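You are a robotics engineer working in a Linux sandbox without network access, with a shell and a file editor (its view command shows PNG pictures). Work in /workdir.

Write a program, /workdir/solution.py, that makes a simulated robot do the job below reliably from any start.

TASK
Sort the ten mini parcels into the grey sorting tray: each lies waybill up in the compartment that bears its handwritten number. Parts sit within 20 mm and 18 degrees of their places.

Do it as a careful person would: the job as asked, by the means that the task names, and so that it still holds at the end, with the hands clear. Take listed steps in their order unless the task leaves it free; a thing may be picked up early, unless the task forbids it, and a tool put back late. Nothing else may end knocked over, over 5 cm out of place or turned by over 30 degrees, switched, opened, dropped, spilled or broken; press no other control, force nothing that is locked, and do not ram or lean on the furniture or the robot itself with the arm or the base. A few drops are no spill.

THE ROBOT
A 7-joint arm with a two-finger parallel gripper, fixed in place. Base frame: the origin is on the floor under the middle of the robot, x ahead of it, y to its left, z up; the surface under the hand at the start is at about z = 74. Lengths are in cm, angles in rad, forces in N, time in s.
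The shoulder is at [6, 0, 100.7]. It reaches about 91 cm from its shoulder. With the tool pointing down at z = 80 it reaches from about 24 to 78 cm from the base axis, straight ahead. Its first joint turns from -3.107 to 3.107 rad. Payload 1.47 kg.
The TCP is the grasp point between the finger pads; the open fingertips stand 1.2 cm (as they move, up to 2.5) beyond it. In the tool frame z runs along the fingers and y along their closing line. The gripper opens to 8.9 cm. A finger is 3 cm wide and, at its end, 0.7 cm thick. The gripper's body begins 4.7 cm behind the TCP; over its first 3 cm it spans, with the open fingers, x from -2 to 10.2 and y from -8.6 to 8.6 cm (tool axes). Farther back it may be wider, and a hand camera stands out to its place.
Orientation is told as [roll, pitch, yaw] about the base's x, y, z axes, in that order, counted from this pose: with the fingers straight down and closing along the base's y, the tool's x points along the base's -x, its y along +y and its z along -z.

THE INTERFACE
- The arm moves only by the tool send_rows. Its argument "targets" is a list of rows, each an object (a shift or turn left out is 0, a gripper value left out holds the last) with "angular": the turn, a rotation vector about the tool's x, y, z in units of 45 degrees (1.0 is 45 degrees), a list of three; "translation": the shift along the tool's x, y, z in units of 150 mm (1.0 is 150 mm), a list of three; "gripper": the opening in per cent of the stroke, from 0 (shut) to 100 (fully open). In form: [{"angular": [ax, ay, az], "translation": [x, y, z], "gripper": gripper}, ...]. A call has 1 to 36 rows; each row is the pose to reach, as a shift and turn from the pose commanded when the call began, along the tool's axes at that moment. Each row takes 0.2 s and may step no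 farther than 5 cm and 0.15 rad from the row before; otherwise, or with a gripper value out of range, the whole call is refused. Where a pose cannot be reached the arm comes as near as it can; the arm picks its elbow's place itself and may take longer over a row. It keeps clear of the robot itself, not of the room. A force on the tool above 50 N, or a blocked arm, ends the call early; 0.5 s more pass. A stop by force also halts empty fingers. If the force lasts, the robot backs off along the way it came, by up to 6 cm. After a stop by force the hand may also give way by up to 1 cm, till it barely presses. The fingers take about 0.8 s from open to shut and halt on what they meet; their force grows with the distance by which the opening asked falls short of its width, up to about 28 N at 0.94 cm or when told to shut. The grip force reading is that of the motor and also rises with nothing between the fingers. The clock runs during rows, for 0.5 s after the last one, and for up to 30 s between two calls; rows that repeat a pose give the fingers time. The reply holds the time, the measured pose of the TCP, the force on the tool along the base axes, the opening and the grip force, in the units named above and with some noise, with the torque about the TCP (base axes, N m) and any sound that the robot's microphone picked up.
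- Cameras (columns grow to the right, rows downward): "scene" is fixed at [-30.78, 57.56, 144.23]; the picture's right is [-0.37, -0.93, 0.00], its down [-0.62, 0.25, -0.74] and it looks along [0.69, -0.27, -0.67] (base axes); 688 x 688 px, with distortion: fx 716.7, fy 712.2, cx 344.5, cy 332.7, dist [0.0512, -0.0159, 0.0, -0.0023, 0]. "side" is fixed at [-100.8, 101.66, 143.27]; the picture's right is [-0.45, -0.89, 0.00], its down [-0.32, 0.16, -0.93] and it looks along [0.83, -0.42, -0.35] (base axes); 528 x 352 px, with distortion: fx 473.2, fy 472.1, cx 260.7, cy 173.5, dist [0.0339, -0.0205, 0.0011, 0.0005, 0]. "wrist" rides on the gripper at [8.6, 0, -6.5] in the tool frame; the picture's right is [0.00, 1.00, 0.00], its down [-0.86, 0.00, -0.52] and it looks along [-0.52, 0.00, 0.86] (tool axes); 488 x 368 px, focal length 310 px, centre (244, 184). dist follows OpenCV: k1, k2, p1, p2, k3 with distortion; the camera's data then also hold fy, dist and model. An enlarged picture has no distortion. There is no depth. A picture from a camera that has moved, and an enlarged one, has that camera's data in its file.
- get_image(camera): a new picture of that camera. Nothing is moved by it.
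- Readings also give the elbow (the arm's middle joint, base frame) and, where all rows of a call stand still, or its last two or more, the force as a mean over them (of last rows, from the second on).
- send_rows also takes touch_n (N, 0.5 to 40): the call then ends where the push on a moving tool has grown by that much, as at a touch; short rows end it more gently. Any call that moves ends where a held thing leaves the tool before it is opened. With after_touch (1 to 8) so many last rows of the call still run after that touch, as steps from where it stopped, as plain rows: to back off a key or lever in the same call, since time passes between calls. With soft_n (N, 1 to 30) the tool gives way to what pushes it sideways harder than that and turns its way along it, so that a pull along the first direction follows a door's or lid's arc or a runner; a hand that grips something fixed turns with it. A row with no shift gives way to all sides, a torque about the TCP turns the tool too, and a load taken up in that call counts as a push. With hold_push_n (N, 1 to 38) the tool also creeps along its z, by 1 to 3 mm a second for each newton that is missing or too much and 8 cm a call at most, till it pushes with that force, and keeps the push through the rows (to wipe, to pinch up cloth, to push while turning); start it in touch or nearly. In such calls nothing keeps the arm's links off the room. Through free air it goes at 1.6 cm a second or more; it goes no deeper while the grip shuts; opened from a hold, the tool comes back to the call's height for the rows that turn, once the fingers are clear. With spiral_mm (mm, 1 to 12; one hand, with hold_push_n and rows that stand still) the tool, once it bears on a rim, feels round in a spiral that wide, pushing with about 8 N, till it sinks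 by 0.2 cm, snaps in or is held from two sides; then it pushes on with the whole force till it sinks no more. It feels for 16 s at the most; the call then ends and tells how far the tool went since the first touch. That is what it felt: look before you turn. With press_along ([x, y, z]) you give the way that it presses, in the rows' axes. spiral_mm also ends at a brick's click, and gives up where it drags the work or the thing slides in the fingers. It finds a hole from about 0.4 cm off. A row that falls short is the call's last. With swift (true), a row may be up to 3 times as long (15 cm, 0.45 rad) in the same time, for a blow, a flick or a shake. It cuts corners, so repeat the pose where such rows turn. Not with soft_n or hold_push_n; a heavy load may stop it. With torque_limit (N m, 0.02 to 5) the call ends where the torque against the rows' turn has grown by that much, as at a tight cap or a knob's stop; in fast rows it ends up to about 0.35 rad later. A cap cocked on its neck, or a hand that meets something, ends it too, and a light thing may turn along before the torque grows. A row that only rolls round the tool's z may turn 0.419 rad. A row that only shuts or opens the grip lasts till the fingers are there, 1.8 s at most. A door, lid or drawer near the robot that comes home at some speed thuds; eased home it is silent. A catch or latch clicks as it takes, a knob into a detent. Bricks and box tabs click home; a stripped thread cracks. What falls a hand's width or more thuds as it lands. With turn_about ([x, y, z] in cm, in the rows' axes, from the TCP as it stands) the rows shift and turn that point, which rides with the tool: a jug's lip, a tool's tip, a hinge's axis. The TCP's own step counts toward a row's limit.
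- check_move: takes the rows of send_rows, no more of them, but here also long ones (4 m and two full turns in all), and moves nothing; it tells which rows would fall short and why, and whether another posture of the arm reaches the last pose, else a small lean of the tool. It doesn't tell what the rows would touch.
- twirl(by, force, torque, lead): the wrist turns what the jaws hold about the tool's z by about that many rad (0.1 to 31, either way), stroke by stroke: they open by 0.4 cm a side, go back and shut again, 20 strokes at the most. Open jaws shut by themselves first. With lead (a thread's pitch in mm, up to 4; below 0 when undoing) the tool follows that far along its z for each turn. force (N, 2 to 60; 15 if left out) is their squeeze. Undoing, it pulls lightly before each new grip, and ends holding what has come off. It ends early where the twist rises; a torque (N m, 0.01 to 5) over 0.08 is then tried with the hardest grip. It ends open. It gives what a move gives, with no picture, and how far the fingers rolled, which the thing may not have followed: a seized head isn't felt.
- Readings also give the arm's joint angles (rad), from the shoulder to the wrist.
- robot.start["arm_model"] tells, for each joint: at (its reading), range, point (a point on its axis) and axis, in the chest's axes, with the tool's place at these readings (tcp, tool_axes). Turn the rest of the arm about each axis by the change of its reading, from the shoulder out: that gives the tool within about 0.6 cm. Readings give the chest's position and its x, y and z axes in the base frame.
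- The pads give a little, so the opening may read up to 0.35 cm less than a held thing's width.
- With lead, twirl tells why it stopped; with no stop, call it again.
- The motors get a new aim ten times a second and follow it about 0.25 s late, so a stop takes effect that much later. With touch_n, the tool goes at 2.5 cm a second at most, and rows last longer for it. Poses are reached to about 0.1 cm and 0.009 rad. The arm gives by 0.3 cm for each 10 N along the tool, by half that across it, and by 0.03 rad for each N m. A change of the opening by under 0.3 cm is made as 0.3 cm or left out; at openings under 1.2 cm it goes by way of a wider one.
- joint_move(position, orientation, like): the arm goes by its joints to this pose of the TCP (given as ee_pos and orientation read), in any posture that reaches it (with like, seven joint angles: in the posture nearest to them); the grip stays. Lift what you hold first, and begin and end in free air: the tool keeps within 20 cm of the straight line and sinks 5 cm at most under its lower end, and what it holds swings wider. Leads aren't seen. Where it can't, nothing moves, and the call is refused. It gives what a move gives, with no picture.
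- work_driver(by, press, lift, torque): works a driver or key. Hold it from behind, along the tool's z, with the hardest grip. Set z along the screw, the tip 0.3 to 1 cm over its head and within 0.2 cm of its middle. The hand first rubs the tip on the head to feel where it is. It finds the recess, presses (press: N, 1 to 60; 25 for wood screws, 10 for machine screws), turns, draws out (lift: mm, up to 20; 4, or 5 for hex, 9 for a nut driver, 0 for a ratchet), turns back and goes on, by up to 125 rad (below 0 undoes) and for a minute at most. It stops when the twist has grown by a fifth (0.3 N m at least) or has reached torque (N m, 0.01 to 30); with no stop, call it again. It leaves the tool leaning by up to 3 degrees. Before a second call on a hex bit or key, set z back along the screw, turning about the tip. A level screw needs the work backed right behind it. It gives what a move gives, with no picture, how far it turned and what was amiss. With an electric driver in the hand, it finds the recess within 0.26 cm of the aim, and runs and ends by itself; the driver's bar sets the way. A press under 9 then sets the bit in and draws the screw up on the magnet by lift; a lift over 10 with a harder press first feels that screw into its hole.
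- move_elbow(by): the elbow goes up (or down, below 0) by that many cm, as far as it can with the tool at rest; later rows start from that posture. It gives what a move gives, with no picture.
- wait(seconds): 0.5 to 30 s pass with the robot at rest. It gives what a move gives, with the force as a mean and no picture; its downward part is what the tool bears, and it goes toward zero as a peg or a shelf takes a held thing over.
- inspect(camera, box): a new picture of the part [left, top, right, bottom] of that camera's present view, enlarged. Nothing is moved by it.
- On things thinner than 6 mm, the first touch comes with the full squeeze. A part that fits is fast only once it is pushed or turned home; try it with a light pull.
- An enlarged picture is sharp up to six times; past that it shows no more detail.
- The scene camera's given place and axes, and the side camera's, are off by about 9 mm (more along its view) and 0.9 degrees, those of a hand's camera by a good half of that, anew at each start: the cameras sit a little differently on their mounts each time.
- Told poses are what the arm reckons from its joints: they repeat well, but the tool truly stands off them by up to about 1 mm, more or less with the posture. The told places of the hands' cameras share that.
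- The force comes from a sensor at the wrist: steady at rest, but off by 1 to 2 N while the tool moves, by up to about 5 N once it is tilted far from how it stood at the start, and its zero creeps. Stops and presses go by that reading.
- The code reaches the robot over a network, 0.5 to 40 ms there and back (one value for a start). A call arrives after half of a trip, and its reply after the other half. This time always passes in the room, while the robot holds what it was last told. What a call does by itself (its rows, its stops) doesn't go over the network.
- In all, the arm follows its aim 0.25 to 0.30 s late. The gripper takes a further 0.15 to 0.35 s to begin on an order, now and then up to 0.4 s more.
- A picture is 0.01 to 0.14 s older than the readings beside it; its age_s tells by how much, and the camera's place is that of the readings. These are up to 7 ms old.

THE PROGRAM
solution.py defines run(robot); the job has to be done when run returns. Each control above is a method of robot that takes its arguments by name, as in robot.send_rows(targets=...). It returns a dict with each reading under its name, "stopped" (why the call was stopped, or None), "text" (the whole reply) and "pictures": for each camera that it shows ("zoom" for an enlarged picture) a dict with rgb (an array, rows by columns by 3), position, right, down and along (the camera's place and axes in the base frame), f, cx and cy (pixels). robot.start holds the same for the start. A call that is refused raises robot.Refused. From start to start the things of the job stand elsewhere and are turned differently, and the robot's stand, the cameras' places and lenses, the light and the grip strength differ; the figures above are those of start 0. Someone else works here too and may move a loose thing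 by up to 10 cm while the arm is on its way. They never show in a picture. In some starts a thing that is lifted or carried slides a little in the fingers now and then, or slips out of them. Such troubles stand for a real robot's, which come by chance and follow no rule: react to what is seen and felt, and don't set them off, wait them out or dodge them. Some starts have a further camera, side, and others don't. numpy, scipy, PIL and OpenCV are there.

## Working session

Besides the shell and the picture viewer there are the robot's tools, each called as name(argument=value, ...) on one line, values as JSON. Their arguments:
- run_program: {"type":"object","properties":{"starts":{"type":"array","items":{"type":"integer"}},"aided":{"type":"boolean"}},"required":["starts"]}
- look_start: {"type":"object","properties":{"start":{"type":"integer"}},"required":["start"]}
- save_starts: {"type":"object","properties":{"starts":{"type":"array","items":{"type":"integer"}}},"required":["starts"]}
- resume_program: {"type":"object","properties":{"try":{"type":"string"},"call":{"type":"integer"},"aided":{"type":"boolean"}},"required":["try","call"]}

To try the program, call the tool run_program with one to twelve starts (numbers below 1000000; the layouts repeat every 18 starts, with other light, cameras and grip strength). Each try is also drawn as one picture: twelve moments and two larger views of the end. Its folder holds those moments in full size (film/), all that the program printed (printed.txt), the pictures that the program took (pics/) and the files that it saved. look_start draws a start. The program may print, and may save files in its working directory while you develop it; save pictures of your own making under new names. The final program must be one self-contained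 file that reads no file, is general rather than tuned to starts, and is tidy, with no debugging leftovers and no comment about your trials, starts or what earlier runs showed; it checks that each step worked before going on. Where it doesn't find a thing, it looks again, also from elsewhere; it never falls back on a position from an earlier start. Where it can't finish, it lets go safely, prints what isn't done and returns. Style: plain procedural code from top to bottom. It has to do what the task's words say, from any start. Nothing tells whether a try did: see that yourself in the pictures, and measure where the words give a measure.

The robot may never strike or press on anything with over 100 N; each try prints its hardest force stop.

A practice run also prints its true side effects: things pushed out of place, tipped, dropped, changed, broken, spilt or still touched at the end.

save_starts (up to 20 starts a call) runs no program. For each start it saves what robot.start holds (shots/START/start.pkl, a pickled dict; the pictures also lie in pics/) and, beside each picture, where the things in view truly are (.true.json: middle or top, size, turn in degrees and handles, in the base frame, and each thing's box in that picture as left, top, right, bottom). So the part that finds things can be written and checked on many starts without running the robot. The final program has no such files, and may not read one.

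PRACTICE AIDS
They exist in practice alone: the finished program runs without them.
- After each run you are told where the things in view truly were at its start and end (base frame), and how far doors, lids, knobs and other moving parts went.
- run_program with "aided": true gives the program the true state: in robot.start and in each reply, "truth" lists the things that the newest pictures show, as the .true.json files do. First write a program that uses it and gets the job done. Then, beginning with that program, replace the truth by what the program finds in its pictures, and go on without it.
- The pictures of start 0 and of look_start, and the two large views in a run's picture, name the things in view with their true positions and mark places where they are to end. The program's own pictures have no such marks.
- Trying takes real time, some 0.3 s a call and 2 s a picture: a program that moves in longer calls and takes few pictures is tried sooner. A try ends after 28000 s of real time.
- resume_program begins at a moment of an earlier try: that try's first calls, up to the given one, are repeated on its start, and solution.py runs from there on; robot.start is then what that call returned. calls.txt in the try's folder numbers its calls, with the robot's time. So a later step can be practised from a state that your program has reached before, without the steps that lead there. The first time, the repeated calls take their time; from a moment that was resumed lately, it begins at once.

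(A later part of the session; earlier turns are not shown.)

```bash
cd /workdir && cat dev/p8_act.py
```

```text
# ---------------------------------------------------------------- looking

def look_over(s, stations):
    """Views of the table; a station is a target and an eye, each as x, y in the table's frame."""
    views = []
    for target, eye in stations:
        eyes = [[eye[0] * k, eye[1] - back, height] for k, back, height in
                ((1, 0, 36), (0.85, 4, 34), (1, -6, 34), (0.6, 8, 32))]
        if aim_camera(s, placed(s.table.pose, np.array([[*target, 1]]))[0], placed(s.table.pose, np.array(eyes))):
            note(s, s.robot.wait(seconds=0.5))
            views.append(s.robot.get_image(camera="wrist")["pictures"]["wrist"])
    return views


def survey(s):
    """Pictures of the whole table, from other places each time."""
    s.surveys += 1
    rng, end = np.random.default_rng(s.surveys), s.table.size[0] / 2
    stations = [((end - 12, 6), (end - 16, 4)), ((end - 12, -2), (end - 12, -12)), ((end - 20, 4), (end - 32, -4)),
                ((14, 0), (18, -12)), ((8, 0), (8, 4))]
    stations = np.array(stations + [((0, 0), (0, -8))] + list(np.array(stations[::-1]) * [-1, 1]), float)
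    stations[:, 1] += rng.uniform(-5, 5, (len(stations), 2)) * (s.surveys > 1)
    return look_over(s, stations if local(s.table.pose, s.tool[:3, 3])[0] > 0 else stations[::-1])


def look_at(s, spot, sides, distance=24):
    """Views of a spot from the given sides: level directions, as long as the slope wanted."""
    views = []
    for side in sides:
        eyes = [spot + far * unit(UP + k * turn(swing * UP) @ side) for k, swing, far in
                ((1, 0, distance), (0.8, 0.5, distance), (0.8, -0.5, distance), (0.45, 0, distance + 3),
                 (0, 0, distance + 4))]
        inward = unit((s.arm.points[0] - spot) * [1, 1, 0])
        if aim_camera(s, spot, eyes + [spot + (distance + 4) * unit(UP + 0.6 * inward + 0.3 * side)]):
            views.append(snapshot(s))
    return views


def find_room(s):
    """Find the table roughly by a fixed camera, then measure it from over its middle."""
    fixed = [picture for name, picture in s.robot.start["pictures"].items() if name != "wrist"]
    for picture in sorted(fixed, key=lambda picture: -picture["rgb"].size):
        if s.table is None and colour_cast(picture) is not None:
            s.table = find_table(s, [make_view(picture, colour_cast(picture))])
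    if s.table is None:
        raise Trouble("the table was not found")
    pictures, way = [], 1 if local(s.table.pose, s.tool[:3, 3])[0] > 0 else -1
    for back in (8, 2, 14):
        pictures += look_over(s, [((32 * x, 2), (14 * x, -back)) for x in (way, 0, -way)])
        casts = [cast for cast in map(colour_cast, pictures) if cast is not None]
        if len(casts) >= 3:
            s.cast = np.median(casts, 0)
            if refit_table(s, [wrist_view(s, picture) for picture in pictures]):
                s.doubt = 2.5
                return
    raise Trouble("the table could not be measured")


def get_bearings(s):
    """Find the tray and its numbers, and the parcels."""
    pictures = []
    for _ in range(3):
        pictures += survey(s)
        s.cast = np.median([cast for cast in map(colour_cast, pictures) if cast is not None] + [s.cast], 0)
        s.tray = find_tray(s, [wrist_view(s, picture) for picture in pictures])
        if s.tray is None:
            continue
        x, y, _ = local(s.table.pose, s.tray.pose[:3, 3])
        pictures += look_over(s, [((x, y), (x + side, y - 8)) for side in (-20, 20)])
        views = [wrist_view(s, picture) for picture in pictures]
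        if calibrate(s, views) + calibrate(s, views) == 0:
            continue
        s.numbers = read_labels(s, views)
        if s.numbers is not None:
            refit_table(s, views)
            s.doubt = 0.0
            update_parcels(s, views)
            return
    raise Trouble("the tray and its numbers were not found")


def take_stock(s):
    """Look over the whole table again for the tray and the parcels."""
    views = [wrist_view(s, picture) for picture in survey(s)]
    if any(tray_has_moved(s, view) for view in views):
        tray = find_tray(s, views)
        if tray is None:
            raise Trouble("the tray was not found")
        for parcel in s.parcels:
            if is_sorted(s, parcel):
                parcel.pose = tray.pose @ np.linalg.inv(s.tray.pose) @ parcel.pose
        s.tray = tray
    s.stale = s.inspected = False
    update_parcels(s, views)


def check_tray(s, views):
    if any(tray_has_moved(s, view) for view in views):
        s.stale = True
        raise Trouble("the tray has moved")


def study(s, parcel):
    """Measure a parcel from close by, find its waybill and read it if it is up."""
    spot, up = parcel.pose[:3, 3], upward_axis(parcel.pose)
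    across = unit(parcel.pose[:3, 1 if abs(up[2]) > 0.5 else 2] * [1, 1, 0])
    along = np.cross(UP, across)
    sides = [0.7 * across + 0.25 * along, -0.7 * across + 0.25 * along, -0.3 * along]
    if not on_table(s, parcel):
        sides.insert(2, 0.7 * along)
    views = look_at(s, spot, sides)
    if len(views) < 2:
        raise Trouble("a parcel could not be looked at")
    check_tray(s, views)
    marks = [parcel_marks(s, view) for view in views]
    fit = refit_parcel(s, parcel, views, marks, 0.4 if parcel.paper is None else 1e-3)
    parcel.pose, parcel.size = fit.box.pose, fit.box.size
    doubtful = fit.share < 0.7 or is_gone(parcel, views, marks)
    if doubtful:
        s.parcels = [other for other in s.parcels if other is not parcel]
    update_parcels(s, views, parcel if doubtful else None)
    found = min(s.parcels, key=lambda other: np.linalg.norm(other.pose[:3, 3] - spot), default=None)
    if found is None or np.linalg.norm(found.pose[:3, 3] - spot) > 4:
        s.lost = parcel if len(s.parcels) < PARCEL_COUNT else None
        raise Trouble("a parcel is no longer where it was")
    has_waybill = found.paper is not None or turn_z_to_waybill(found, views)
    if has_waybill and found.misfit is None and found.pose[2, 2] > 0.98:
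        if not read_waybill(s, found, close_up(s, views[-1], found)) and setbacks(s, found) < 2:
            raise Trouble("a waybill could not be read")
    assign_numbers(s)
    return found


def look_for_lost(s):
    """Search for the lost parcel round the place where it last was."""
    parcel, s.lost = s.lost, None
    follow(s, [withdrawn(s.tool, 3)])
    sides = 0.5 * turn(np.arange(3)[:, None] * 2.1 * UP)[:, 0]
    views = look_at(s, np.r_[parcel.pose[:2, 3], s.floor + 2], sides, 28)
    if any(tray_has_moved(s, view) for view in views):
        take_stock(s)
    if views:
        update_parcels(s, views, parcel)


# ---------------------------------------------------------------- picking and placing

def lose(s, parcel):
    """Forget a parcel, so that it is searched for round the place where it last was."""
    s.parcels = [other for other in s.parcels if other is not parcel]
    s.held, s.lost = None, parcel


def check_hold(s):
    """Make sure that the parcel is still between the fingers."""
    parcel, grasp = s.held
    parcel.pose, grasp.tool, grasp.joints = s.tool @ grasp.hold, s.tool, s.joints
    if not squeeze(s, grasp.width):
        lose(s, parcel)
        raise Trouble("a parcel slipped out of the fingers")


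def is_in_place(s, parcel):
    """Whether the hand's camera shows a parcel where it is thought to be."""
    if setbacks(s, parcel) > 1:
        return True
    view = snapshot(s)
    check_tray(s, [view])
    marks = [parcel_marks(s, view)]
    fit = refit_parcel(s, parcel, [view], marks)
    distance, angle = apart(fit.box.pose, parcel.pose)
    return not is_gone(parcel, [view], marks) and (fit.share < 0.7 or (distance < 0.8 and angle < 0.2))


def measure_hold(s):
    """See how a parcel that shows its waybill sits in the fingers; tells how far it has slid."""
    parcel, grasp = s.held
    view = snapshot(s)
    spread = [1.0, 0.05, 0.8, 0.06, 0.12, 0.02] + [1e-3] * 3
    fit = fit_box(parcel, parcel_sights(parcel, [view], [parcel_marks(s, view)]), spread,
                  axes=s.tool[:3, :3], reach=1.5)
    if fit.good < 15 or fit.share < 0.25:
        raise Trouble("a parcel does not sit in the fingers as it should")
    distance, angle = apart(fit.box.pose, parcel.pose)
    parcel.pose, grasp.hold = fit.box.pose, np.linalg.inv(s.tool) @ fit.box.pose
    check_tray(s, [view])
    return max(distance, angle * 0.7 * parcel.size[0])


def pick(s, parcel, grasp):
    """Take a parcel and lift it just clear."""
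    set_grip(s, grasp.opening)
    if not travel(s, grasp.hover):
        raise Trouble("there is no way to a parcel")
    there = (is_in_place(s, parcel) and follow(s, [backed(grasp.tool, 5.5)])
             and follow(s, [grasp.tool], step=0.5, touch_n=6) and is_in_place(s, parcel))
    if there:
        set_grip(s, min(grasp.width + 0.2 + 2 * abs(s.tool[2, 1]), grasp.opening - 0.4))
    if not (there and squeeze(s, grasp.width) and s.gap < grasp.width + 0.8 + 4 * abs(s.tool[2, 1])):
        set_grip(s, grasp.opening)
        follow(s, [backed(grasp.tool, HOVER)], step=1.5)
        lose(s, parcel)
        raise Trouble("a parcel was not where the fingers went for it")
    s.held = parcel, grasp
    follow(s, [raised(s.tool, 2.5)], step=1.0)
    check_hold(s)
    grasp.width = s.gap


def carry(s, route):
    """Take the held parcel along a route; where that is stopped, go back, higher up."""
    arrived = follow(s, route, step=2.0)
    check_hold(s)
    if not arrived:
        passed = np.argmin([sum(apart(s.tool, pose)) for pose in route])
        follow(s, raised(np.array([s.tool, *route[passed::-1]]), DEEP_SAG), step=2.0)
        check_hold(s)
        s.held[1].sag = DEEP_SAG
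        raise Trouble("a parcel could not be carried the way that was planned")


def lower(s, tool, allowance):
    """Let the held parcel down till it touches; if that is too soon, lift it again and tell False."""
    above = raised(tool, s.tool[2, 3] - tool[2, 3])
    if follow(s, [above]) and follow(s, [raised(tool, 0.7)], step=0.45, touch_n=5):
        follow(s, [raised(tool, -0.6)], step=0.12, touch_n=3)
    check_hold(s)
    if s.tool[2, 3] - tool[2, 3] < allowance:
        return True
    s.held[1].sag = DEEP_SAG
    follow(s, [raised(s.tool, 3)], step=1.0)
    check_hold(s)
    return False


def release(s, spare):
    set_grip(s, s.gap + spare)
    s.held = None
    follow(s, [withdrawn(s.tool, HOVER)], step=1.5)


def check_placed(s, parcel, goal, in_tray):
    """See where a parcel has come to rest after it was let go in a goal pose."""
    parcel.pose = levelled(goal)
    parcel.pose[2, 3] = s.floor + in_tray * TRAY_SHEET + half_height(parcel.pose, parcel.size)
    view = snapshot(s)
    fit = refit_parcel(s, parcel, [view], [parcel_marks(s, view)])
    if fit.share > 0.6:
        parcel.pose = fit.box.pose
    else:
        lose(s, parcel)
    if not in_tray:
        parcel.paper = parcel.misfit = parcel.place = None


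def place(s, plan):
    """Carry the held parcel to its goal and let it go there."""
    (parcel, grasp), goals = s.held, plan.goals
    for shift, tolerance in ((0, 0.6), (0, 1.0), (0.3, 1.0), (-0.3, 1.0)):
        carry(s, plan.route)
        if not goals.in_tray or measure_hold(s) < tolerance:
            goal = plan.goal @ frame(origin=[shift * goals.in_tray, 0, 0])
            if lower(s, goal @ np.linalg.inv(grasp.hold), 0.9 if goals.in_tray else 1.5 + grasp.sag):
                release(s, 0.7 if goals.in_tray else 1.8)
                check_placed(s, parcel, goal, goals.in_tray)
                return
            if not goals.in_tray:
                goals.costs += 5 * (np.linalg.norm((goals.poses - goal)[:, :3, 3], axis=1) < 8)
        plan = plan_carry(s, parcel, [grasp], goals)
        if plan is None:
            break
    raise Trouble("a parcel could not be put where it was meant to go")


def set_aside(s):
    """Put what the hand holds down on the table or, with no way there, on what is below it."""
    parcel, grasp = s.held
    plan = plan_carry(s, parcel, [grasp], table_goals(s, parcel, [upward_axis(parcel.pose)]))
    try:
        if plan is not None:
            place(s, plan)
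    finally:
        if s.held is not None:
            follow(s, [raised(s.tool, s.floor - corners(parcel)[:, 2].min() - 1)], step=0.3, touch_n=4)
            parcel.pose = s.tool @ grasp.hold
            release(s, 1.0)
            lose(s, parcel)


def slide(s, parcel):
    """Slide a parcel out of a tight place with the shut fingertips: pressed lightly on its top
    where it lies on the table, and from its side where it is caught in the tray."""
    plan = plan_slide(s, parcel)
    if plan is None:
        raise Trouble("a parcel can't be taken where it lies")
    set_grip(s, 0)
    if not travel(s, plan.hover):
        raise Trouble("there is no way to a parcel")
    if not on_table(s, parcel):
        follow(s, [plan.tool, plan.shift @ plan.tool], step=0.25, touch_n=4)
    elif follow(s, [raised(plan.tool, 1.5)], step=0.5, touch_n=4):
        follow(s, [raised(plan.tool, -1.0)], step=0.1, touch_n=4)
        if s.stopped:
            pressed = raised(s.tool, -0.2)
            follow(s, [pressed, plan.shift @ pressed], step=0.3, touch_n=16)
            parcel.pose = plan.shift @ parcel.pose
    follow(s, [raised(s.tool, 6)], step=1.5)
    lose(s, parcel)


def advance(s, parcel):
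    """Take one parcel one step nearer to its compartment."""
    spot = parcel.pose[:3, 3]
    try:
        parcel = study(s, parcel)
        if is_sorted(s, parcel) or must_wait(s, parcel):
            return
        plan, s.inspected = plan_step(s, parcel), False
        if plan is not None:
            pick(s, parcel, plan.grasp)
            place(s, plan)
        elif setbacks(s, parcel):
            slide(s, parcel)
            s.setbacks.append(spot)
        else:
            raise Trouble("a parcel has too little room round it")
    except Trouble:
        s.setbacks.append(spot)
        raise


# ---------------------------------------------------------------- the job

def must_wait(s, parcel):
    """Whether a parcel that is ready for the tray should let another go first: the one that takes
    up its compartment, or the neighbour by a wall, for which the hand needs its room."""
    if parcel.place is None or parcel.pose[2, 2] < 0.7 or not on_table(s, parcel) or s.impatient:
        return False
    floors = compartments(s)
    filled = [other.place for other in s.parcels if is_sorted(s, other)]
    for place, floor in enumerate(floors):
        beside = 1 < np.linalg.norm(floor[:3, 3] - floors[parcel.place][:3, 3]) < 9
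        linkage = placed(floor, np.array([[0, -7.8, 8], [0, 7.8, 8]]))
        if beside and place not in filled and room_clearance(s, linkage, 0, []) < 0:
            return True
    return not compartment_is_free(s, parcel)


def next_parcel(s):
    """The parcel to deal with next: strays in the tray, then those that lie waybill up."""
    def rank(parcel):
        up = upward_axis(parcel.pose)
        stage = 0 if not on_table(s, parcel) else 1 if abs(up[0]) > 0.5 else 2 if up[2] > 0.5 else 3
        return (stage + 1.5 * setbacks(s, parcel) + 9 * must_wait(s, parcel)
                + np.linalg.norm(parcel.pose[:3, 3] - s.tool[:3, 3]) / 100)

    s.impatient = False
    parcel = min((parcel for parcel in s.parcels if not is_sorted(s, parcel)), key=rank, default=None)
    s.impatient = parcel is not None and must_wait(s, parcel)
    return parcel


def inspect_tray(s):
    """Measure the parcels in the full tray again; one that is seen badly has to be read anew."""
    views = []
    for x in (-11, 0, 11):
        spot = placed(s.tray.pose, np.array([[x, 0, 3]]))[0]
        views += look_at(s, spot, [-0.2 * s.table.pose[:3, 1]], 22)
    check_tray(s, views)
    marks = update_parcels(s, views)
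    for parcel in s.parcels:
        fit = refit_parcel(s, parcel, views, marks)
        parcel.pose = fit.box.pose
        if fit.good < 20 or fit.share < 0.6:
            parcel.misfit = parcel.place = None
    s.inspected = True


def sort_parcels(s):
    """Work until all is sorted, or until nothing more comes of it; tells whether all is sorted."""
    searches = 0
    for _ in range(90):
        try:
            if s.held is not None:
                set_aside(s)
            if s.lost is not None:
                look_for_lost(s)
            if s.stale or (len(s.parcels) < PARCEL_COUNT and searches < 2):
                take_stock(s)
                searches = searches + 1 if len(s.parcels) < PARCEL_COUNT else 0
                continue
            parcel = next_parcel(s)
            if parcel is not None and setbacks(s, parcel) < 7:
                advance(s, parcel)
            elif parcel is not None or len(s.parcels) < PARCEL_COUNT:
                return False
            elif s.inspected:
                return True
            else:
                inspect_tray(s)
        except Trouble as trouble:
            print(f"Trying again: {trouble}.")
    return False


def run(robot):
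    s = Record(robot=robot, arm=read_arm(robot.start), digits=digit_samples(), floor=TABLE_Z, table=None,
               tray=None, numbers=None, parcels=[], correction=np.eye(4), doubt=12.0, chance=np.random.default_rng(0), held=None,
               lost=None, stale=False, impatient=False, inspected=False, surveys=0, setbacks=[])
    note(s, robot.start)
    s.mount = np.linalg.inv(s.tool) @ camera_pose(robot.start["pictures"]["wrist"])
    try:
        find_room(s)
        get_bearings(s)
        if sort_parcels(s):
            print("All ten parcels lie waybill up in their compartments.")
            return
    except Trouble as trouble:
        print(f"Stopped: {trouble}.")
    if s.held is not None:
        with contextlib.suppress(Trouble):
            set_aside(s)
    filled = [parcel.place for parcel in s.parcels if is_sorted(s, parcel)]
    missing = [number for place, number in enumerate(s.numbers or []) if place not in filled]
    print("Not done: no parcel is sorted." if not filled else f"Not done: the parcels numbered {missing}.")
```

```bash
cd /workdir && cat dev/build.sh && dev/build.sh final && cat dev/final.py dev/debug.py dev/t_nudge.py > solution.py && python3 -c "import ast;ast.parse(open('solution.py').read())" && wc -l solution.py && ls runs | tail -5
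```

```text
#!/bin/bash
cd /workdir; cat dev/p[1-8]_*.py > dev/final.py
if [ "$1" = final ]; then cp dev/final.py solution.py; else cat dev/final.py dev/debug.py > solution.py; fi
python3 -c "import ast;ast.parse(open('/workdir/solution.py').read())"; wc -l dev/final.py
1902 dev/final.py
1992 solution.py
018_start197
018_start5
019_start188
019_start2
019_start5
```

```bash
cd /workdir && cat dev/p4_see.py dev/p6_find.py
```

```text
# ---------------------------------------------------------------- pictures

def camera_pose(picture):
    axes = np.transpose([picture["right"], picture["down"], picture["along"]])
    return frame(Rotation.from_matrix(axes).as_matrix(), picture["position"])


def chroma(rgb):
    """Logarithms of red over green, of blue over green, and of green."""
    red, green, blue = cv2.split(np.log(cv2.GaussianBlur(rgb.astype(np.float32), (0, 0), 0.8) + 4))
    return red - green, blue - green, green


def colour_cast(picture):
    """A camera's cast and brightness, from the green of the table; None if that isn't in view."""
    red, blue, light = chroma(picture["rgb"])
    table = (red + blue < -0.28) & (red < -0.12)
    if table.mean() < 0.02:
        return None
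    return np.median([red[table], blue[table], light[table]], axis=1) - [-0.27, -0.14, 0]


def grown(mask, pixels):
    """The mask grown by so many pixels, or shrunk if they are below zero."""
    disc = cv2.getStructuringElement(cv2.MORPH_ELLIPSE, (2 * int(abs(pixels)) + 1,) * 2)
    return (cv2.dilate if pixels > 0 else cv2.erode)(mask.astype(np.uint8), disc) > 0


def make_view(picture, cast):
    """A picture with its camera and its pixels sorted by colour."""
    red, blue, light = (layer - shift for layer, shift in zip(chroma(picture["rgb"]), cast))
    view = Record(pose=camera_pose(picture), rgb=picture["rgb"], dist=picture.get("dist"),
                  f=np.array([picture["f"], picture.get("fy", picture["f"])]),
                  centre=np.array([picture["cx"], picture["cy"]]) - 0.5)
    view.green = (red + blue < -0.24) & (red < -0.12) & (light > -1.3)
    view.yellow = (blue < -0.68) & (light > -0.6)
    view.warm = (red - blue > 0.22) & ~view.green
    view.card = view.warm & (red > 0) & ~grown(view.yellow, 3 + picture["f"] / 300)
    view.grey = (red + blue > -0.16) & ~view.warm
    view.white = view.grey & (light > 0.42)
    view.dark = ~view.green & ~view.warm & (light < -0.5)
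    view.hidden = np.zeros(light.shape, bool)
    return view


def project(view, points):
    """Pixel places of points."""
    seen = local(view.pose, points)
    flat = seen[..., :2] / np.maximum(seen[..., 2:], 0.5)
    if view.dist is not None:
        square = np.minimum((flat ** 2).sum(-1, keepdims=True), 1)
        flat = flat * (1 + view.dist[0] * square + view.dist[1] * square ** 2)
    return flat * view.f + view.centre


def sample(image, pixels, outside=0):
    """Values of an image at a sheet of pixel places."""
    return cv2.remap(image.astype(np.float32), pixels.astype(np.float32), None, cv2.INTER_LINEAR,
                     borderValue=(outside,) * 3)


def silhouette(view, box, margin=0.0):
    """The pixels that a box covers, grown by a margin."""
    spots = placed(box.pose, np.vstack([CORNERS * [k, 1, 1] for k in np.linspace(0.1, 1, 6)])
                   * (box.size + 2 * margin))
    spots = spots[local(view.pose, spots)[:, 2] > 0.5]
    mask = np.zeros(view.hidden.shape, np.uint8)
    if len(spots) > 2:
        hull = cv2.convexHull(np.round(project(view, spots) * 8).astype(np.int32))
        cv2.fillConvexPoly(mask, hull, 1, shift=3)
    return mask > 0


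def wrist_view(s, picture):
    """A view of the hand's camera, with the fingers masked."""
    view = make_view(picture, s.cast)
    view.pose = view.pose @ s.correction
    view.tool = view.pose @ np.linalg.inv(s.mount)
    for side in (-1, 1):
        middle = [0, side * (s.gap / 2 + 0.75), fingertip(s.gap) - 2.6]
        finger = make_box(view.tool @ frame(origin=middle), [3, 1.5, 5.2])
        view.hidden |= silhouette(view, finger, 0.85 if s.doubt else 0.15) & view.dark
    view.hidden = grown(grown(grown(view.hidden, 2), -5), 7)
    return view


def snapshot(s):
    return wrist_view(s, s.robot.get_image(camera="wrist")["pictures"]["wrist"])


def close_up(s, view, box):
    """An enlarged view of a box that the hand's camera has in view."""
    pixels, limit = project(view, corners(box)), np.array(view.hidden.shape[::-1])
    low = np.clip(pixels.min(0) - 8, 0, limit - 40)
    high = np.clip(pixels.max(0) + 8, low + 40, limit)
    reply = s.robot.inspect(camera="wrist", box=[int(v) for v in (*low, *high)])
    return wrist_view(s, reply["pictures"]["zoom"])


def tray_marks(s, view):
    """+1 where a pixel shows the tray, -1 where it shows the table, else 0."""
    parcel = grown(ndimage.binary_fill_holes(grown(view.card, 1)), 2) & ~grown(view.yellow, 6)
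    tray = ~view.green & silhouette(view, s.table, -0.4)
    return (tray.astype(np.float32) - view.green) * ~(parcel | view.hidden)


def parcel_marks(s, view):
    """+1 where a pixel shows a parcel, -1 where it shows something else, else 0."""
    bare = silhouette(view, s.table, -0.6) & ~silhouette(view, s.tray, 0.6)
    whites, _ = ndimage.label(view.white)
    beside_card = np.bincount(whites[grown(view.card, 3)], minlength=whites.max() + 1) > 20
    parcel = view.card | (view.white & beside_card[whites])
    parcel = ndimage.binary_fill_holes(grown(grown(parcel, 2), -2)) & ~view.green
    parcel |= bare & (view.grey | view.warm)
    parcel = grown(grown(parcel & ~view.hidden, -1), 1)
    other = ~parcel & ~view.hidden & (view.green | ~bare)
    return parcel.astype(np.float32) - other


def paper_marks(view):
    """+1 where a pixel may show a waybill, -1 where it shows cardboard, else 0."""
    return ((~view.warm & ~view.green).astype(np.float32) - view.warm) * ~view.hidden


# ---------------------------------------------------------------- finding boxes in pictures

def ray_hits(poses, sizes, eyes, rays):
    """How far along each ray each box is met (boxes by rays); infinite where it is missed."""
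    near, far = -np.inf, np.inf
    for axis in range(3):
        way = poses[:, :3, axis].astype(np.float32)
        start = (way * poses[:, :3, 3]).sum(1, keepdims=True).astype(np.float32) - way @ eyes.T
        speed = 1 / (way @ rays.T + 1e-9)
        middle, half = start * speed, np.abs(speed) * (sizes[:, axis, None] / 2).astype(np.float32)
        near, far = np.maximum(near, middle - half), np.minimum(far, middle + half)
    return np.where((near < far) & (far > 0), near, np.inf)


def outline(view, box, screens):
    """Points of a box's outline that no screen hides, and the way outward there in the picture."""
    eye = local(box.pose, view.pose[:3, 3])
    shares, ways = [], []
    for axis, (a, b) in enumerate([(1, 2), (0, 2), (0, 1)]):
        for side_a, side_b in itertools.product((-1, 1), repeat=2):
            faces = side_a * eye[a] > box.size[a] / 2, side_b * eye[b] > box.size[b] / 2
            if faces[0] != faces[1] and box.size[axis] > 1:
                edge = np.zeros((int(min(2 * box.size[axis], 40)), 3))
                edge[:, axis] = np.linspace(-0.42, 0.42, len(edge))
                edge[:, a], edge[:, b] = side_a / 2, side_b / 2
                shares.append(edge)
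                ways += [box.pose[:3, axis]] * len(edge)
    if not shares:
        return np.zeros((0, 3)), np.zeros((0, 2))
    points = placed(box.pose, np.vstack(shares) * box.size)
    pixels = project(view, points)
    along = project(view, points + 0.1 * np.array(ways)) - pixels
    normals = unit(along[:, ::-1] * [1, -1])
    normals *= np.sign((normals * (pixels - project(view, box.pose[:3, 3]))).sum(1))[:, None]
    keep = ((pixels > 3) & (pixels < np.array(view.hidden.shape[::-1]) - 4)).all(1)
    keep &= (local(view.pose, points)[:, 2] > 2) & (sample(view.hidden, pixels[None])[0] == 0)
    if screens:
        hits = ray_hits(*stacked(screens), view.pose[None, :3, 3], points - view.pose[:3, 3])
        keep &= hits.min(0) > 0.99
    return points[keep], normals[keep]


def match_outline(view, marks, box, screens, reach, band):
    """Pair points of a box's outline with the nearest border in the marks, within reach.

    The marks have to hold for a band on either side of the border."""
    points, normals = outline(view, box, screens)
    if not len(points):
        return Record(points=points, normals=normals, pixels=normals, scale=np.zeros(0), tried=0)
    pixels, scale = project(view, points), view.f[0] / local(view.pose, points)[:, 2]
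    band, span = int(np.clip(band * np.median(scale), 2, 10)), int(reach * np.median(scale)) + 2
    steps = np.arange(-span - band - 1, span + band + 2)
    profile = sample(marks, pixels[:, None] + steps[:, None] * normals[:, None])
    sums = np.cumsum(profile, 1)
    at = np.arange(band + 1, len(steps) - band - 1)
    inside = (sums[:, at - 1] - sums[:, at - band - 1]) / band
    outside = (sums[:, at + band] - sums[:, at]) / band
    valid = (inside > 0.55) & (outside < -0.55)
    best = np.argmax(valid * 9 + inside - outside - 0.6 * np.abs(steps[at]) / span, 1)
    rows = np.arange(len(best))
    fine = np.clip(((inside + outside)[rows, best] * band + profile[rows, at[best]]) / 2, -1, 1)
    pixels = pixels + (steps[at[best]] + fine)[:, None] * normals
    found = valid[rows, best]
    return Record(points=points[found], normals=normals[found], pixels=pixels[found],
                  scale=scale[found], tried=len(found))


def fit_box(box, sights, spread, screens=(), floor=None, axes=np.eye(3), reach=1.2):
    """Fit a box to outlines in pictures; tells the box and how much of the outlines was found.

    sights: (view, marks, part); part gives, for the box, the box whose outline the marks show.
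    spread: how far the shift and turn (along the given axes) and the size may change and, with
    six more numbers, the camera on its mount. With floor, the box rests at that height."""
    spread, anchor = np.array(spread, float), frame(axes, box.pose[:3, 3])
    state = np.zeros(len(spread))

    def changed(state):
        moved = make_box(anchor @ nudge(state) @ np.linalg.inv(anchor) @ box.pose, box.size + state[6:9])
        lens = nudge(state[9:]) if len(state) > 9 else np.eye(4)
        return moved, lens, [(Record(**{**vars(view), "pose": view.pose @ lens}), marks, part(moved))
                             for view, marks, part in sights]

    def misses(state):
        moved, _, seen = changed(state)
        gaps = [((project(view, placed(part.pose, pair.shares * part.size)) - pair.pixels)
                 * pair.normals).sum(1) / pair.scale for (view, _, part), pair in zip(seen, pairs)]
        lowest = moved.pose[2, 3] - half_height(moved.pose, moved.size)
        return np.concatenate(gaps + [[0 if floor is None else lowest - floor]])

    for span in np.geomspace(reach, 0.3, 6):
        pairs = []
        for view, marks, part in changed(state)[2]:
            pair = match_outline(view, marks, part, screens, span, 0.3 if part.size[2] > 0.1 else 0.12)
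            pair.shares = local(part.pose, pair.points) / part.size
            pairs.append(pair)
        miss = misses(state)
        slope = np.transpose([misses(state + 1e-4 * way) - miss for way in np.eye(len(state))]) / 1e-4
        for _ in range(3):
            weight = np.r_[1 / (1 + (miss[:-1] / (0.35 * span)) ** 2) / 0.25 ** 2, 1e4]
            state -= np.linalg.solve((slope.T * weight) @ slope + np.diag(spread ** -2),
                                     slope.T @ (weight * miss) + state / spread ** 2)
            miss = misses(state)
    moved, lens, _ = changed(state)
    good = int((np.abs(miss[:-1]) < 0.2).sum())
    return Record(box=moved, lens=lens, good=good, share=good / max(sum(p.tried for p in pairs), 1))


def whole(box):
    return box


def edges(parcel):
    return make_box(parcel.pose, parcel.size - 2 * ROUNDING)


def weighted_rays(views, marks, spot, radius, pitch):
    """Rays through a grid of pixels round a spot in each view, and the mark that each meets."""
    eyes, rays, weights = [], [], []
    line = np.arange(-radius, radius + pitch / 2, pitch)
    grid = np.stack(np.meshgrid(line, line), -1)
    grid = grid[np.linalg.norm(grid, axis=-1) <= radius]
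    for view, mark in zip(views, marks):
        ahead = spot - view.pose[:3, 3]
        across = unit(np.cross(ahead, view.pose[:3, 1]))
        points = spot + grid @ np.array([across, np.cross(unit(ahead), across)])
        weight = sample(mark, project(view, points)[None])[0]
        used = np.abs(weight).reshape(len(points), -1).max(1) > 0.5
        rays.append(points[used] - view.pose[:3, 3])
        eyes.append(np.tile(view.pose[:3, 3], (used.sum(), 1)))
        weights.append(weight[used])
    return [np.concatenate(part).astype(np.float32) for part in (eyes, rays, weights)]


def best_row(score, first, spread, rounds, count):
    """The row of numbers with the highest score, and that score, by a narrowing random search."""
    rng = np.random.default_rng(0)
    rows, kept, kept_scores = first, first[:0], np.zeros(0)
    for k in range(rounds):
        rows, scores = np.vstack([kept, rows]), np.r_[kept_scores, score(rows)]
        order = np.argsort(-scores)[:max(3, 16 - k)]
        kept, kept_scores = rows[order], scores[order]
        shape = count, len(spread)
        noise = rng.normal(0, 0.87 ** k, shape) * (rng.random(shape) < 0.6)
        rows = kept[rng.integers(len(kept), size=count)] + noise * spread
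    return kept[:1], kept_scores[0]


def search_box(build, score, firsts, spread, rounds, count):
    """The best box, and its score, out of one search from each set of first rows.

    build turns rows of numbers into poses and sizes, and score rates those."""
    row, best = max((best_row(lambda rows: score(*build(rows)), first, np.array(spread), rounds, count)
                     for first in firsts), key=lambda found: found[1])
    poses, sizes = build(row)
    return make_box(poses[0], sizes[0]), best


def table_grid(s, height, pitch=0.5):
    """A sheet of points over the table top."""
    x, y = (np.arange(-side / 2, side / 2, pitch) for side in s.table.size[:2])
    z = [s.table.size[2] / 2 + height]
    return placed(s.table.pose, np.stack(np.meshgrid(x, y, z, indexing="ij"), -1)[:, :, 0])


# ---------------------------------------------------------------- table and tray

def table_from(s, points, green):
    """The table as the rectangle round the green points, with its y away from the robot."""
    patches, _ = ndimage.label(grown(grown(green, -2), 2))
    areas = np.bincount(patches[patches > 0], minlength=1)
    if areas.max() < 1500:
        return None
    top = points[areas[patches] > 0.1 * areas.max()]
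    middle, sides, angle = cv2.minAreaRect(top[:, :2].astype(np.float32))
    angle = np.radians(angle) + (sides[0] < sides[1]) * np.pi / 2
    if turn(angle * UP)[:2, 1] @ (middle - s.arm.points[0, :2]) < 0:
        angle += np.pi
    return make_box(frame(turn(angle * UP), [*middle, s.floor - 1.2]), [max(sides), min(sides), 2.4])


def find_table(s, views):
    """The table, from where the views show its green; None if they don't."""
    line = np.arange(-120, 120, 0.5)
    points = np.stack(np.meshgrid(line, line, [s.floor], indexing="ij"), -1)[:, :, 0]
    votes = np.zeros(points.shape[:2])
    for view in views:
        ahead = local(view.pose, points)[..., 2] > 10
        marks = (view.green - 0.7 * view.grey) * ~view.hidden
        votes += ahead * sample(marks, project(view, points))
    return table_from(s, points, votes > 0.5)


def refit_table(s, views):
    """Measure the table's edges, which tell where the walls are; False if they aren't seen."""
    table = find_table(s, views)
    if table is None:
        return False
    marks = [(view.green.astype(np.float32) - view.grey) * ~view.hidden for view in views]
    sights = list(zip(views, unexplained(views, marks, obstacles(s)), [whole] * len(views)))
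    spread = [2, 2, 1, 1e-4, 1e-4, 0.05, 3, 3, 1e-3]
    s.table = fit_box(table, sights, spread, floor=s.floor - table.size[2], reach=2).box
    return True


def find_tray(s, views):
    """The tray, searched for all over the table; None if it isn't seen."""
    def build(rows):
        poses = frame(turn(rows[:, 2:] * UP), np.c_[rows[:, :2], 0 * rows[:, 0] + height])
        return poses, np.tile(TRAY_SIZE, (len(rows), 1))

    def score(poses, sizes):
        return np.isfinite(ray_hits(poses, sizes, eyes, rays)) @ weights

    height, rng = s.floor + TRAY_SIZE[2] / 2, np.random.default_rng(0)
    marks = [tray_marks(s, view) for view in views]
    eyes, rays, weights = weighted_rays(views, marks, s.table.pose[:3, 3], s.table.size[0] / 2, 2.0)
    spots = placed(s.table.pose, rng.uniform(-0.3, 0.3, (300, 3)) * s.table.size * [1, 0.6, 0])
    first = np.c_[spots[:, :2], rng.uniform(0, np.pi, 300)]
    box, _ = search_box(build, score, [first], [3, 3, 0.2], 20, 60)
    if s.tray is not None and box.pose[:3, 0] @ s.tray.pose[:3, 0] < 0:
        box.pose = box.pose @ frame(turn(np.pi * UP))
    fit = refit_tray(box, views, marks)
    return fit.box if fit.good > 60 else None


def refit_tray(tray, views, marks, screens=()):
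    sights = [(view, mark, whole) for view, mark in zip(views, marks)]
    return fit_box(tray, sights, [1, 1, 1e-3, 1e-4, 1e-4, 0.05] + [1e-3] * 3, screens, reach=1.8)


def calibrate(s, views):
    """Find how the hand's camera truly sits, and with it the tray and the table's height."""
    sights = [(view, tray_marks(s, view), whole) for view in views]
    spread = [1, 1, 0.3, 1e-4, 1e-4, 0.05, 0.1, 0.1, 1e-3] + [0.7] * 3 + [0.012] * 3
    fit = fit_box(make_box(s.tray.pose, TRAY_SIZE), sights, spread, reach=1.8)
    s.tray, s.correction, s.mount = fit.box, s.correction @ fit.lens, s.mount @ fit.lens
    s.floor = corners(s.tray)[:, 2].min()
    for view in views:
        view.pose = view.pose @ fit.lens
    return fit.good > 200 and fit.share > 0.5


def tray_walls(s):
    length, depth, height = TRAY_SIZE
    walls = [([x * (length - TRAY_SHEET), 0, 0], [TRAY_SHEET, depth, height])
             for x in np.linspace(-0.5, 0.5, COLUMNS + 1)]
    walls += [([0, y * (depth - TRAY_SHEET), 0], [length, TRAY_SHEET, height])
              for y in np.linspace(-0.5, 0.5, ROWS + 1)]
    return [make_box(s.tray.pose @ frame(origin=middle), size) for middle, size in walls]


def tray_has_moved(s, view):
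    """Whether a view shows table where the tray was, or a label across one of its walls."""
    area = (view.f[0] / (view.pose[2, 3] - s.floor)) ** 2
    table = grown(view.green & ~view.hidden & silhouette(view, s.tray, -0.4), -2)
    walls = np.any([silhouette(view, wall, -0.1) for wall in tray_walls(s)], 0)
    for parcel in s.parcels:
        walls &= ~silhouette(view, parcel, 1.0)
    return table.sum() > 4 * area or (grown(view.yellow, -1) & walls).sum() > 4 * area


# ---------------------------------------------------------------- parcels

def make_parcel(box):
    """A parcel with its axes sorted by size; which side bears the waybill is not known yet."""
    order = np.argsort(-box.size)
    axes = box.pose[:3, order]
    axes[:, 2] = np.cross(axes[:, 0], axes[:, 1])
    return Record(pose=frame(axes, box.pose[:3, 3]), size=box.size[order], paper=None,
                  misfit=None, place=None)


def on_table(s, box):
    """Whether a box lies squarely on the table top."""
    return (np.abs(box.pose[2, :3]).max() > 0.995 and corners(box)[:, 2].min() < s.floor + 0.5
            and box_distance(s.tray, box.pose[:3, 3]) > 1.5)


def is_sorted(s, parcel):
    """Whether a parcel lies flat, waybill up, on the floor of its own compartment."""
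    if parcel.place is None:
        return False
    within = np.linalg.inv(compartments(s)[parcel.place]) @ parcel.pose
    bottom = placed(within, CORNERS[::2] * parcel.size)
    return ((np.abs(bottom[:, 1::-1]) < COMPARTMENT / 2 + 0.4).all() and bottom[:, 2].mean() < 0.9
            and abs(within[2, 0]) < 0.09 and within[2, 2] > np.cos(0.15))


def parcel_sights(parcel, views, marks):
    """The outlines to fit a parcel to: its own and, once that is known, its waybill's."""
    def waybill(box):
        return make_box(box.pose @ parcel.paper.pose, parcel.paper.size)

    sights = [(view, mark, edges) for view, mark in zip(views, marks)]
    if parcel.paper is not None:
        sights += [(view, paper_marks(view), waybill) for view in views
                   if unit(local(parcel.pose, view.pose[:3, 3]))[2] > 0.5]
    return sights


def refit_parcel(s, parcel, views, marks, sizing=1e-3, reach=1.2):
    """Fit a parcel anew; sizing is how far its size may change."""
    screens = [box for box in s.parcels if box is not parcel] + tray_walls(s)
    start, spread, floor = make_box(parcel.pose, parcel.size), [1, 1, 0.6, 0.12, 0.12, 0.2], None
    if on_table(s, parcel):
        start.pose, spread, floor = levelled(parcel.pose), [2, 2, 1, 1e-4, 1e-4, 0.3], s.floor
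    return fit_box(start, parcel_sights(parcel, views, marks), spread + [sizing] * 3, screens, floor,
                   reach=reach)


def levelled(pose):
    """The pose turned the shortest way until one of its axes is upright."""
    axis = pose[:3, np.argmax(np.abs(pose[2, :3]))]
    across = np.cross(axis * np.sign(axis[2]), UP)
    return frame(turn(unit(across) * np.arcsin(np.linalg.norm(across))) @ pose[:3, :3], pose[:3, 3])


def is_gone(parcel, views, marks):
    """Whether a view shows the table or a tray label where a parcel is thought to be."""
    for view, mark in zip(views, marks):
        area = (view.f[0] / np.linalg.norm(parcel.pose[:3, 3] - view.pose[:3, 3])) ** 2
        inner = make_box(parcel.pose @ frame(), parcel.size - 1.0)
        inner.pose[2, 3] += 0.2
        background = silhouette(view, inner) & (mark < 0) & (view.green | view.yellow)
        if grown(background, -2).sum() > 3 * area:
            return True
    return False


def unexplained(views, marks, boxes):
    """The marks without those that the boxes account for."""
    left = []
    for view, mark in zip(views, marks):
        covered = np.zeros(mark.shape, bool)
        for box in boxes:
            covered |= silhouette(view, box, 0.15)
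        left.append(mark * ~covered)
    return left


def strongest_spot(s, views, marks):
    """Where the marks most agree on a parcel, or None."""
    best, spot = 0.55, None
    for height in (2.0, 4.5, 7.0):
        points = table_grid(s, height)
        votes = np.array([sample(mark, project(view, points)) for view, mark in zip(views, marks)])
        score = np.minimum(np.maximum(votes, 0).sum(0), 3) * (votes.min(0) > -0.5)
        score = ndimage.gaussian_filter(score, 3) - 0.05 * height
        if score.max() > best:
            best, spot = score.max(), points[np.unravel_index(score.argmax(), score.shape)]
    return spot


def guesses(spot, scatter, faces, count):
    """Rows for parcel_poses round a spot."""
    rng, rows = np.random.default_rng(1), np.zeros((count, 10))
    rows[:, :2], rows[:, 2] = rng.normal(spot[:2], scatter, (count, 2)), rng.uniform(0, 2 * np.pi, count)
    rows[:, 3], rows[:, 4:7] = rng.choice(faces, count), (SMALLEST + LARGEST) / 2
    return rows


def parcel_poses(s, rows):
    """Poses and sizes for rows of x, y, heading, which face is down, size, two tilts and height."""
    rests = Rotation.from_euler("xy", [[0, 0], [90, 0], [0, 90], [180, 0]], degrees=True).as_matrix()
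    sizes = np.clip(rows[:, 4:7], SMALLEST, LARGEST)
    axes = turn(rows[:, 2:3] * UP) @ turn(rows[:, 7:] * [1, 1, 0]) @ rests[rows[:, 3].astype(int)]
    return frame(axes, np.c_[rows[:, :2], half_height(axes, sizes) + s.floor + np.abs(rows[:, 9])]), sizes


def overlap(poses, sizes, boxes):
    """What share of parcels in these poses lies inside the boxes."""
    probes = np.array(list(itertools.product(np.linspace(-0.4, 0.4, 5), (-0.35, 0.35), (-0.35, 0.35))))
    inner = placed(poses, probes * sizes[:, None])
    return sum((box_distance(box, inner) < 0).mean(1) for box in boxes)


def parcels_near(s, spot):
    return [parcel for parcel in s.parcels if np.linalg.norm(parcel.pose[:3, 3] - spot) < 20]


def search_resting(s, views, marks, spot):
    """The parcel, resting on the table, that best explains the marks round a spot."""
    def score(poses, sizes):
        covered = np.isfinite(ray_hits(poses, sizes - ROUNDING, eyes, rays)) @ weights
        return covered - overlap(poses, sizes, parcels_near(s, spot)) * np.maximum(weights, 0).sum()

    eyes, rays, weights = weighted_rays(views, marks, spot, 9, 0.7)
    firsts = [guesses(spot, 1.3, [face], 300) for face in range(3)]
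    spread = [0.8, 0.8, 0.15, 0, 0.6, 0.4, 0.5, 0, 0, 0]
    return make_parcel(search_box(lambda rows: parcel_poses(s, rows), score, firsts, spread, 12, 80)[0])


def usual_waybills(poses, sizes):
    """The poses and sizes of the waybills of parcels, as they mostly are."""
    return poses @ frame(origin=sizes[..., 2:] / 2 * UP), (sizes - WAYBILL_BORDER) * [1, 1, 0.003]


def likeness(view, marks):
    """How well each pixel suits cardboard, a waybill and anything else, as three layers."""
    card, paper, other = (marks > 0) & view.warm, (marks > 0) & ~view.warm, marks < 0
    return np.dstack([card + 0.3 * paper, paper + 0.3 * card + 0.7 * (other & view.grey), other])


def search_stray(s, views, marks, spot, size=None):
    """The parcel, lying anyhow in the tray or on other things, that best explains where the views
    show cardboard and where paper round a spot; None if none explains enough."""
    def rendered(poses, sizes):
        """How far along each ray each parcel is met, and how well that suits what is seen."""
        waybill = ray_hits(*usual_waybills(poses, sizes), eyes, rays)
        body = ray_hits(poses, sizes - ROUNDING, eyes, rays)
        return np.minimum(waybill, body), np.where(waybill < body, paper, card)

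    def score(poses, sizes):
        depths, suits = rendered(poses, sizes)
        area = ((depths < known_depth) * (suits - known_suit)).sum(1) * pitch ** 2 / len(views)
        hovering = poses[:, 2, 3] - half_height(poses, sizes) - s.floor
        return area - 60 * overlap(poses, sizes, others) - 0.3 * hovering

    pitch, others = 0.6, parcels_near(s, spot)
    eyes, rays, seen = weighted_rays(views, list(map(likeness, views, marks)), spot, 12, pitch)
    card, paper, known_suit = seen.T
    known_depth = ray_hits(*stacked(tray_walls(s)), eyes, rays).min(0)
    for other in others:
        (depth,), (suit,) = rendered(*stacked([other]))
        suit = np.maximum(card, paper) if other.paper is None else suit
        known_suit, known_depth = np.where(depth < known_depth, suit, known_suit), np.minimum(depth, known_depth)
    firsts = [guesses(spot, 2.2, faces, 1500) for faces in ([0], [1], [2, 3])]
    for first in firsts:
        first[:, 4:7] = first[:, 4:7] if size is None else size
        first[:, 7:] = np.random.default_rng(2).normal(0, [0.3, 0.2, 2.5], (1500, 3))
    spread = [0.8, 0.8, 0.15, 0] + [0.4 * (size is None)] * 3 + [0.15, 0.12, 0.6]
    box, area = search_box(lambda rows: parcel_poses(s, rows), score, firsts, spread, 26, 200)
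    box.paper, box.misfit, box.place = make_box(*usual_waybills(np.eye(4), box.size)), None, None
    return box if area > 12 else None


def update_parcels(s, views, lost=None):
    """Forget the parcels that the views show to be gone, and add those that they newly show.

    A lost parcel is searched for round its last place even if nothing stands out there."""
    marks = [parcel_marks(s, view) for view in views]
    s.parcels = [parcel for parcel in s.parcels if not is_gone(parcel, views, marks)]
    hints = [] if lost is None else [np.r_[lost.pose[:2, 3], s.floor + 4]]
    size = None if lost is None or lost.paper is None else lost.size
    blanks = []
    while len(s.parcels) < PARCEL_COUNT and len(blanks) < 3:
        left = unexplained(views, marks, s.parcels + blanks)
        spot = strongest_spot(s, views, left)
        if spot is None and not hints:
            break
        spot = hints.pop() if spot is None else spot
        fit = refit_parcel(s, search_resting(s, views, left, spot), views, marks, 0.4, 0.8)
        crowded = any(box_distance(box, corners(fit.box)).min() < 0.7 for box in obstacles(s))
        stray = search_stray(s, views, marks, spot, size) if crowded else None
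        if stray is not None and not on_table(s, stray):
            stray.pose, size = refit_parcel(s, stray, views, marks, reach=0.6).box.pose, None
            s.parcels.append(stray)
        elif fit.good > 20 and fit.share > 0.25 and on_table(s, fit.box):
            s.parcels.append(make_parcel(fit.box))
        else:
            blanks.append(make_box(frame(origin=spot), [5, 5, 4]))
    return marks


def turn_z_to_waybill(parcel, views):
    """Choose a parcel's axes so that z leaves the waybill: the face that shows paper or, failing
    that, the broadest one not seen to be bare. Tells whether paper was seen."""
    best = None
    for quarter in range(4):
        pose = parcel.pose @ frame(turn([quarter * np.pi / 2, 0, 0]))
        size = parcel.size[[0, 2, 1]] if quarter % 2 else parcel.size
        sheet = face_sheet(pose @ frame(origin=size[2] / 2 * UP), 0.6 * size[0], 0.6 * size[1], 0.2)
        marks = [sample(paper_marks(view), project(view, sheet)) for view in views
                 if unit(view.pose[:3, 3] - sheet.mean((0, 1))) @ pose[:3, 2] > 0.25]
        paper = min((mark.mean() for mark in marks if np.abs(mark).mean() > 0.6), default=0)
        score = 3 * (paper > 0.5) - 3 * (paper < -0.3) + size[1] - size[2]
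        if best is None or score > best[0]:
            best = score, pose, size, paper > 0.5
    _, parcel.pose, parcel.size, seen = best
    return seen
```

run_program(starts=[2,5])

```text
start 2: the program ran to its end; ended at 1144 s after 794 calls; force stops 0; side effects: none; picture: runs/020_start2/film.png
truly, at the start (base frame, cm): 
truly, at the end (base frame, cm): sorting tray middle [45.4, 9.4, 74.9], turned 3.0 degrees; mini parcel middle [31.3, 2.8, 76.4], turned -175.0 degrees; mini parcel middle [60.2, 4.4, 76.2], turned -175.0 degrees; mini parcel middle [45.0, 15.4, 76.7], turned 3.0 degrees; mini parcel middle [45.8, 3.4, 76.5], turned -177.0 degrees; mini parcel middle [59.3, 16.4, 76.1], turned 4.0 degrees; mini parcel middle [30.6, 14.7, 76.3], turned -177.0 degrees; mini parcel middle [37.7, 15.1, 76.6], turned -178.0 degrees; mini parcel middle [38.7, 3.0, 76.8], turned -177.0 degrees; mini parcel middle [52.1, 15.7, 76.4], turned -178.0 degrees; mini parcel middle [52.9, 3.9, 76.1], turned 3.0 degrees
Trying again: test.
Trying again: test.
Trying again: test.
Trying again: test.
Trying again: test.
All ten parcels lie waybill up in their compartments.

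start 5: the program ran to its end; ended at 1124 s after 781 calls; force stops 0; side effects: none; picture: runs/020_start5/film.png
truly, at the start (base frame, cm): 
truly, at the end (base frame, cm): sorting tray middle [46.4, 31.1, 74.9], turned -44.0 degrees; mini parcel middle [31.9, 36.9, 76.4], turned -44.0 degrees; mini parcel middle [52.7, 17.1, 76.2], turned -44.0 degrees; mini parcel middle [50.7, 35.5, 76.7], turned -45.0 degrees; mini parcel middle [42.4, 27.1, 76.5], turned 136.0 degrees; mini parcel middle [61.1, 25.6, 76.1], turned -42.0 degrees; mini parcel middle [40.3, 45.6, 76.3], turned 136.0 degrees; mini parcel middle [45.4, 40.4, 76.6], turned 136.0 degrees; mini parcel middle [37.1, 31.9, 76.8], turned 136.0 degrees; mini parcel middle [55.3, 30.0, 76.4], turned 134.0 degrees; mini parcel middle [47.2, 21.7, 76.1], turned 136.0 degrees
Trying again: a parcel was not where the fingers went for it.
Trying again: test.
Trying again: test.
Trying again: the tray has moved.
Trying again: test.
Trying again: test.
Trying again: test.
All ten parcels lie waybill up in their compartments.
```

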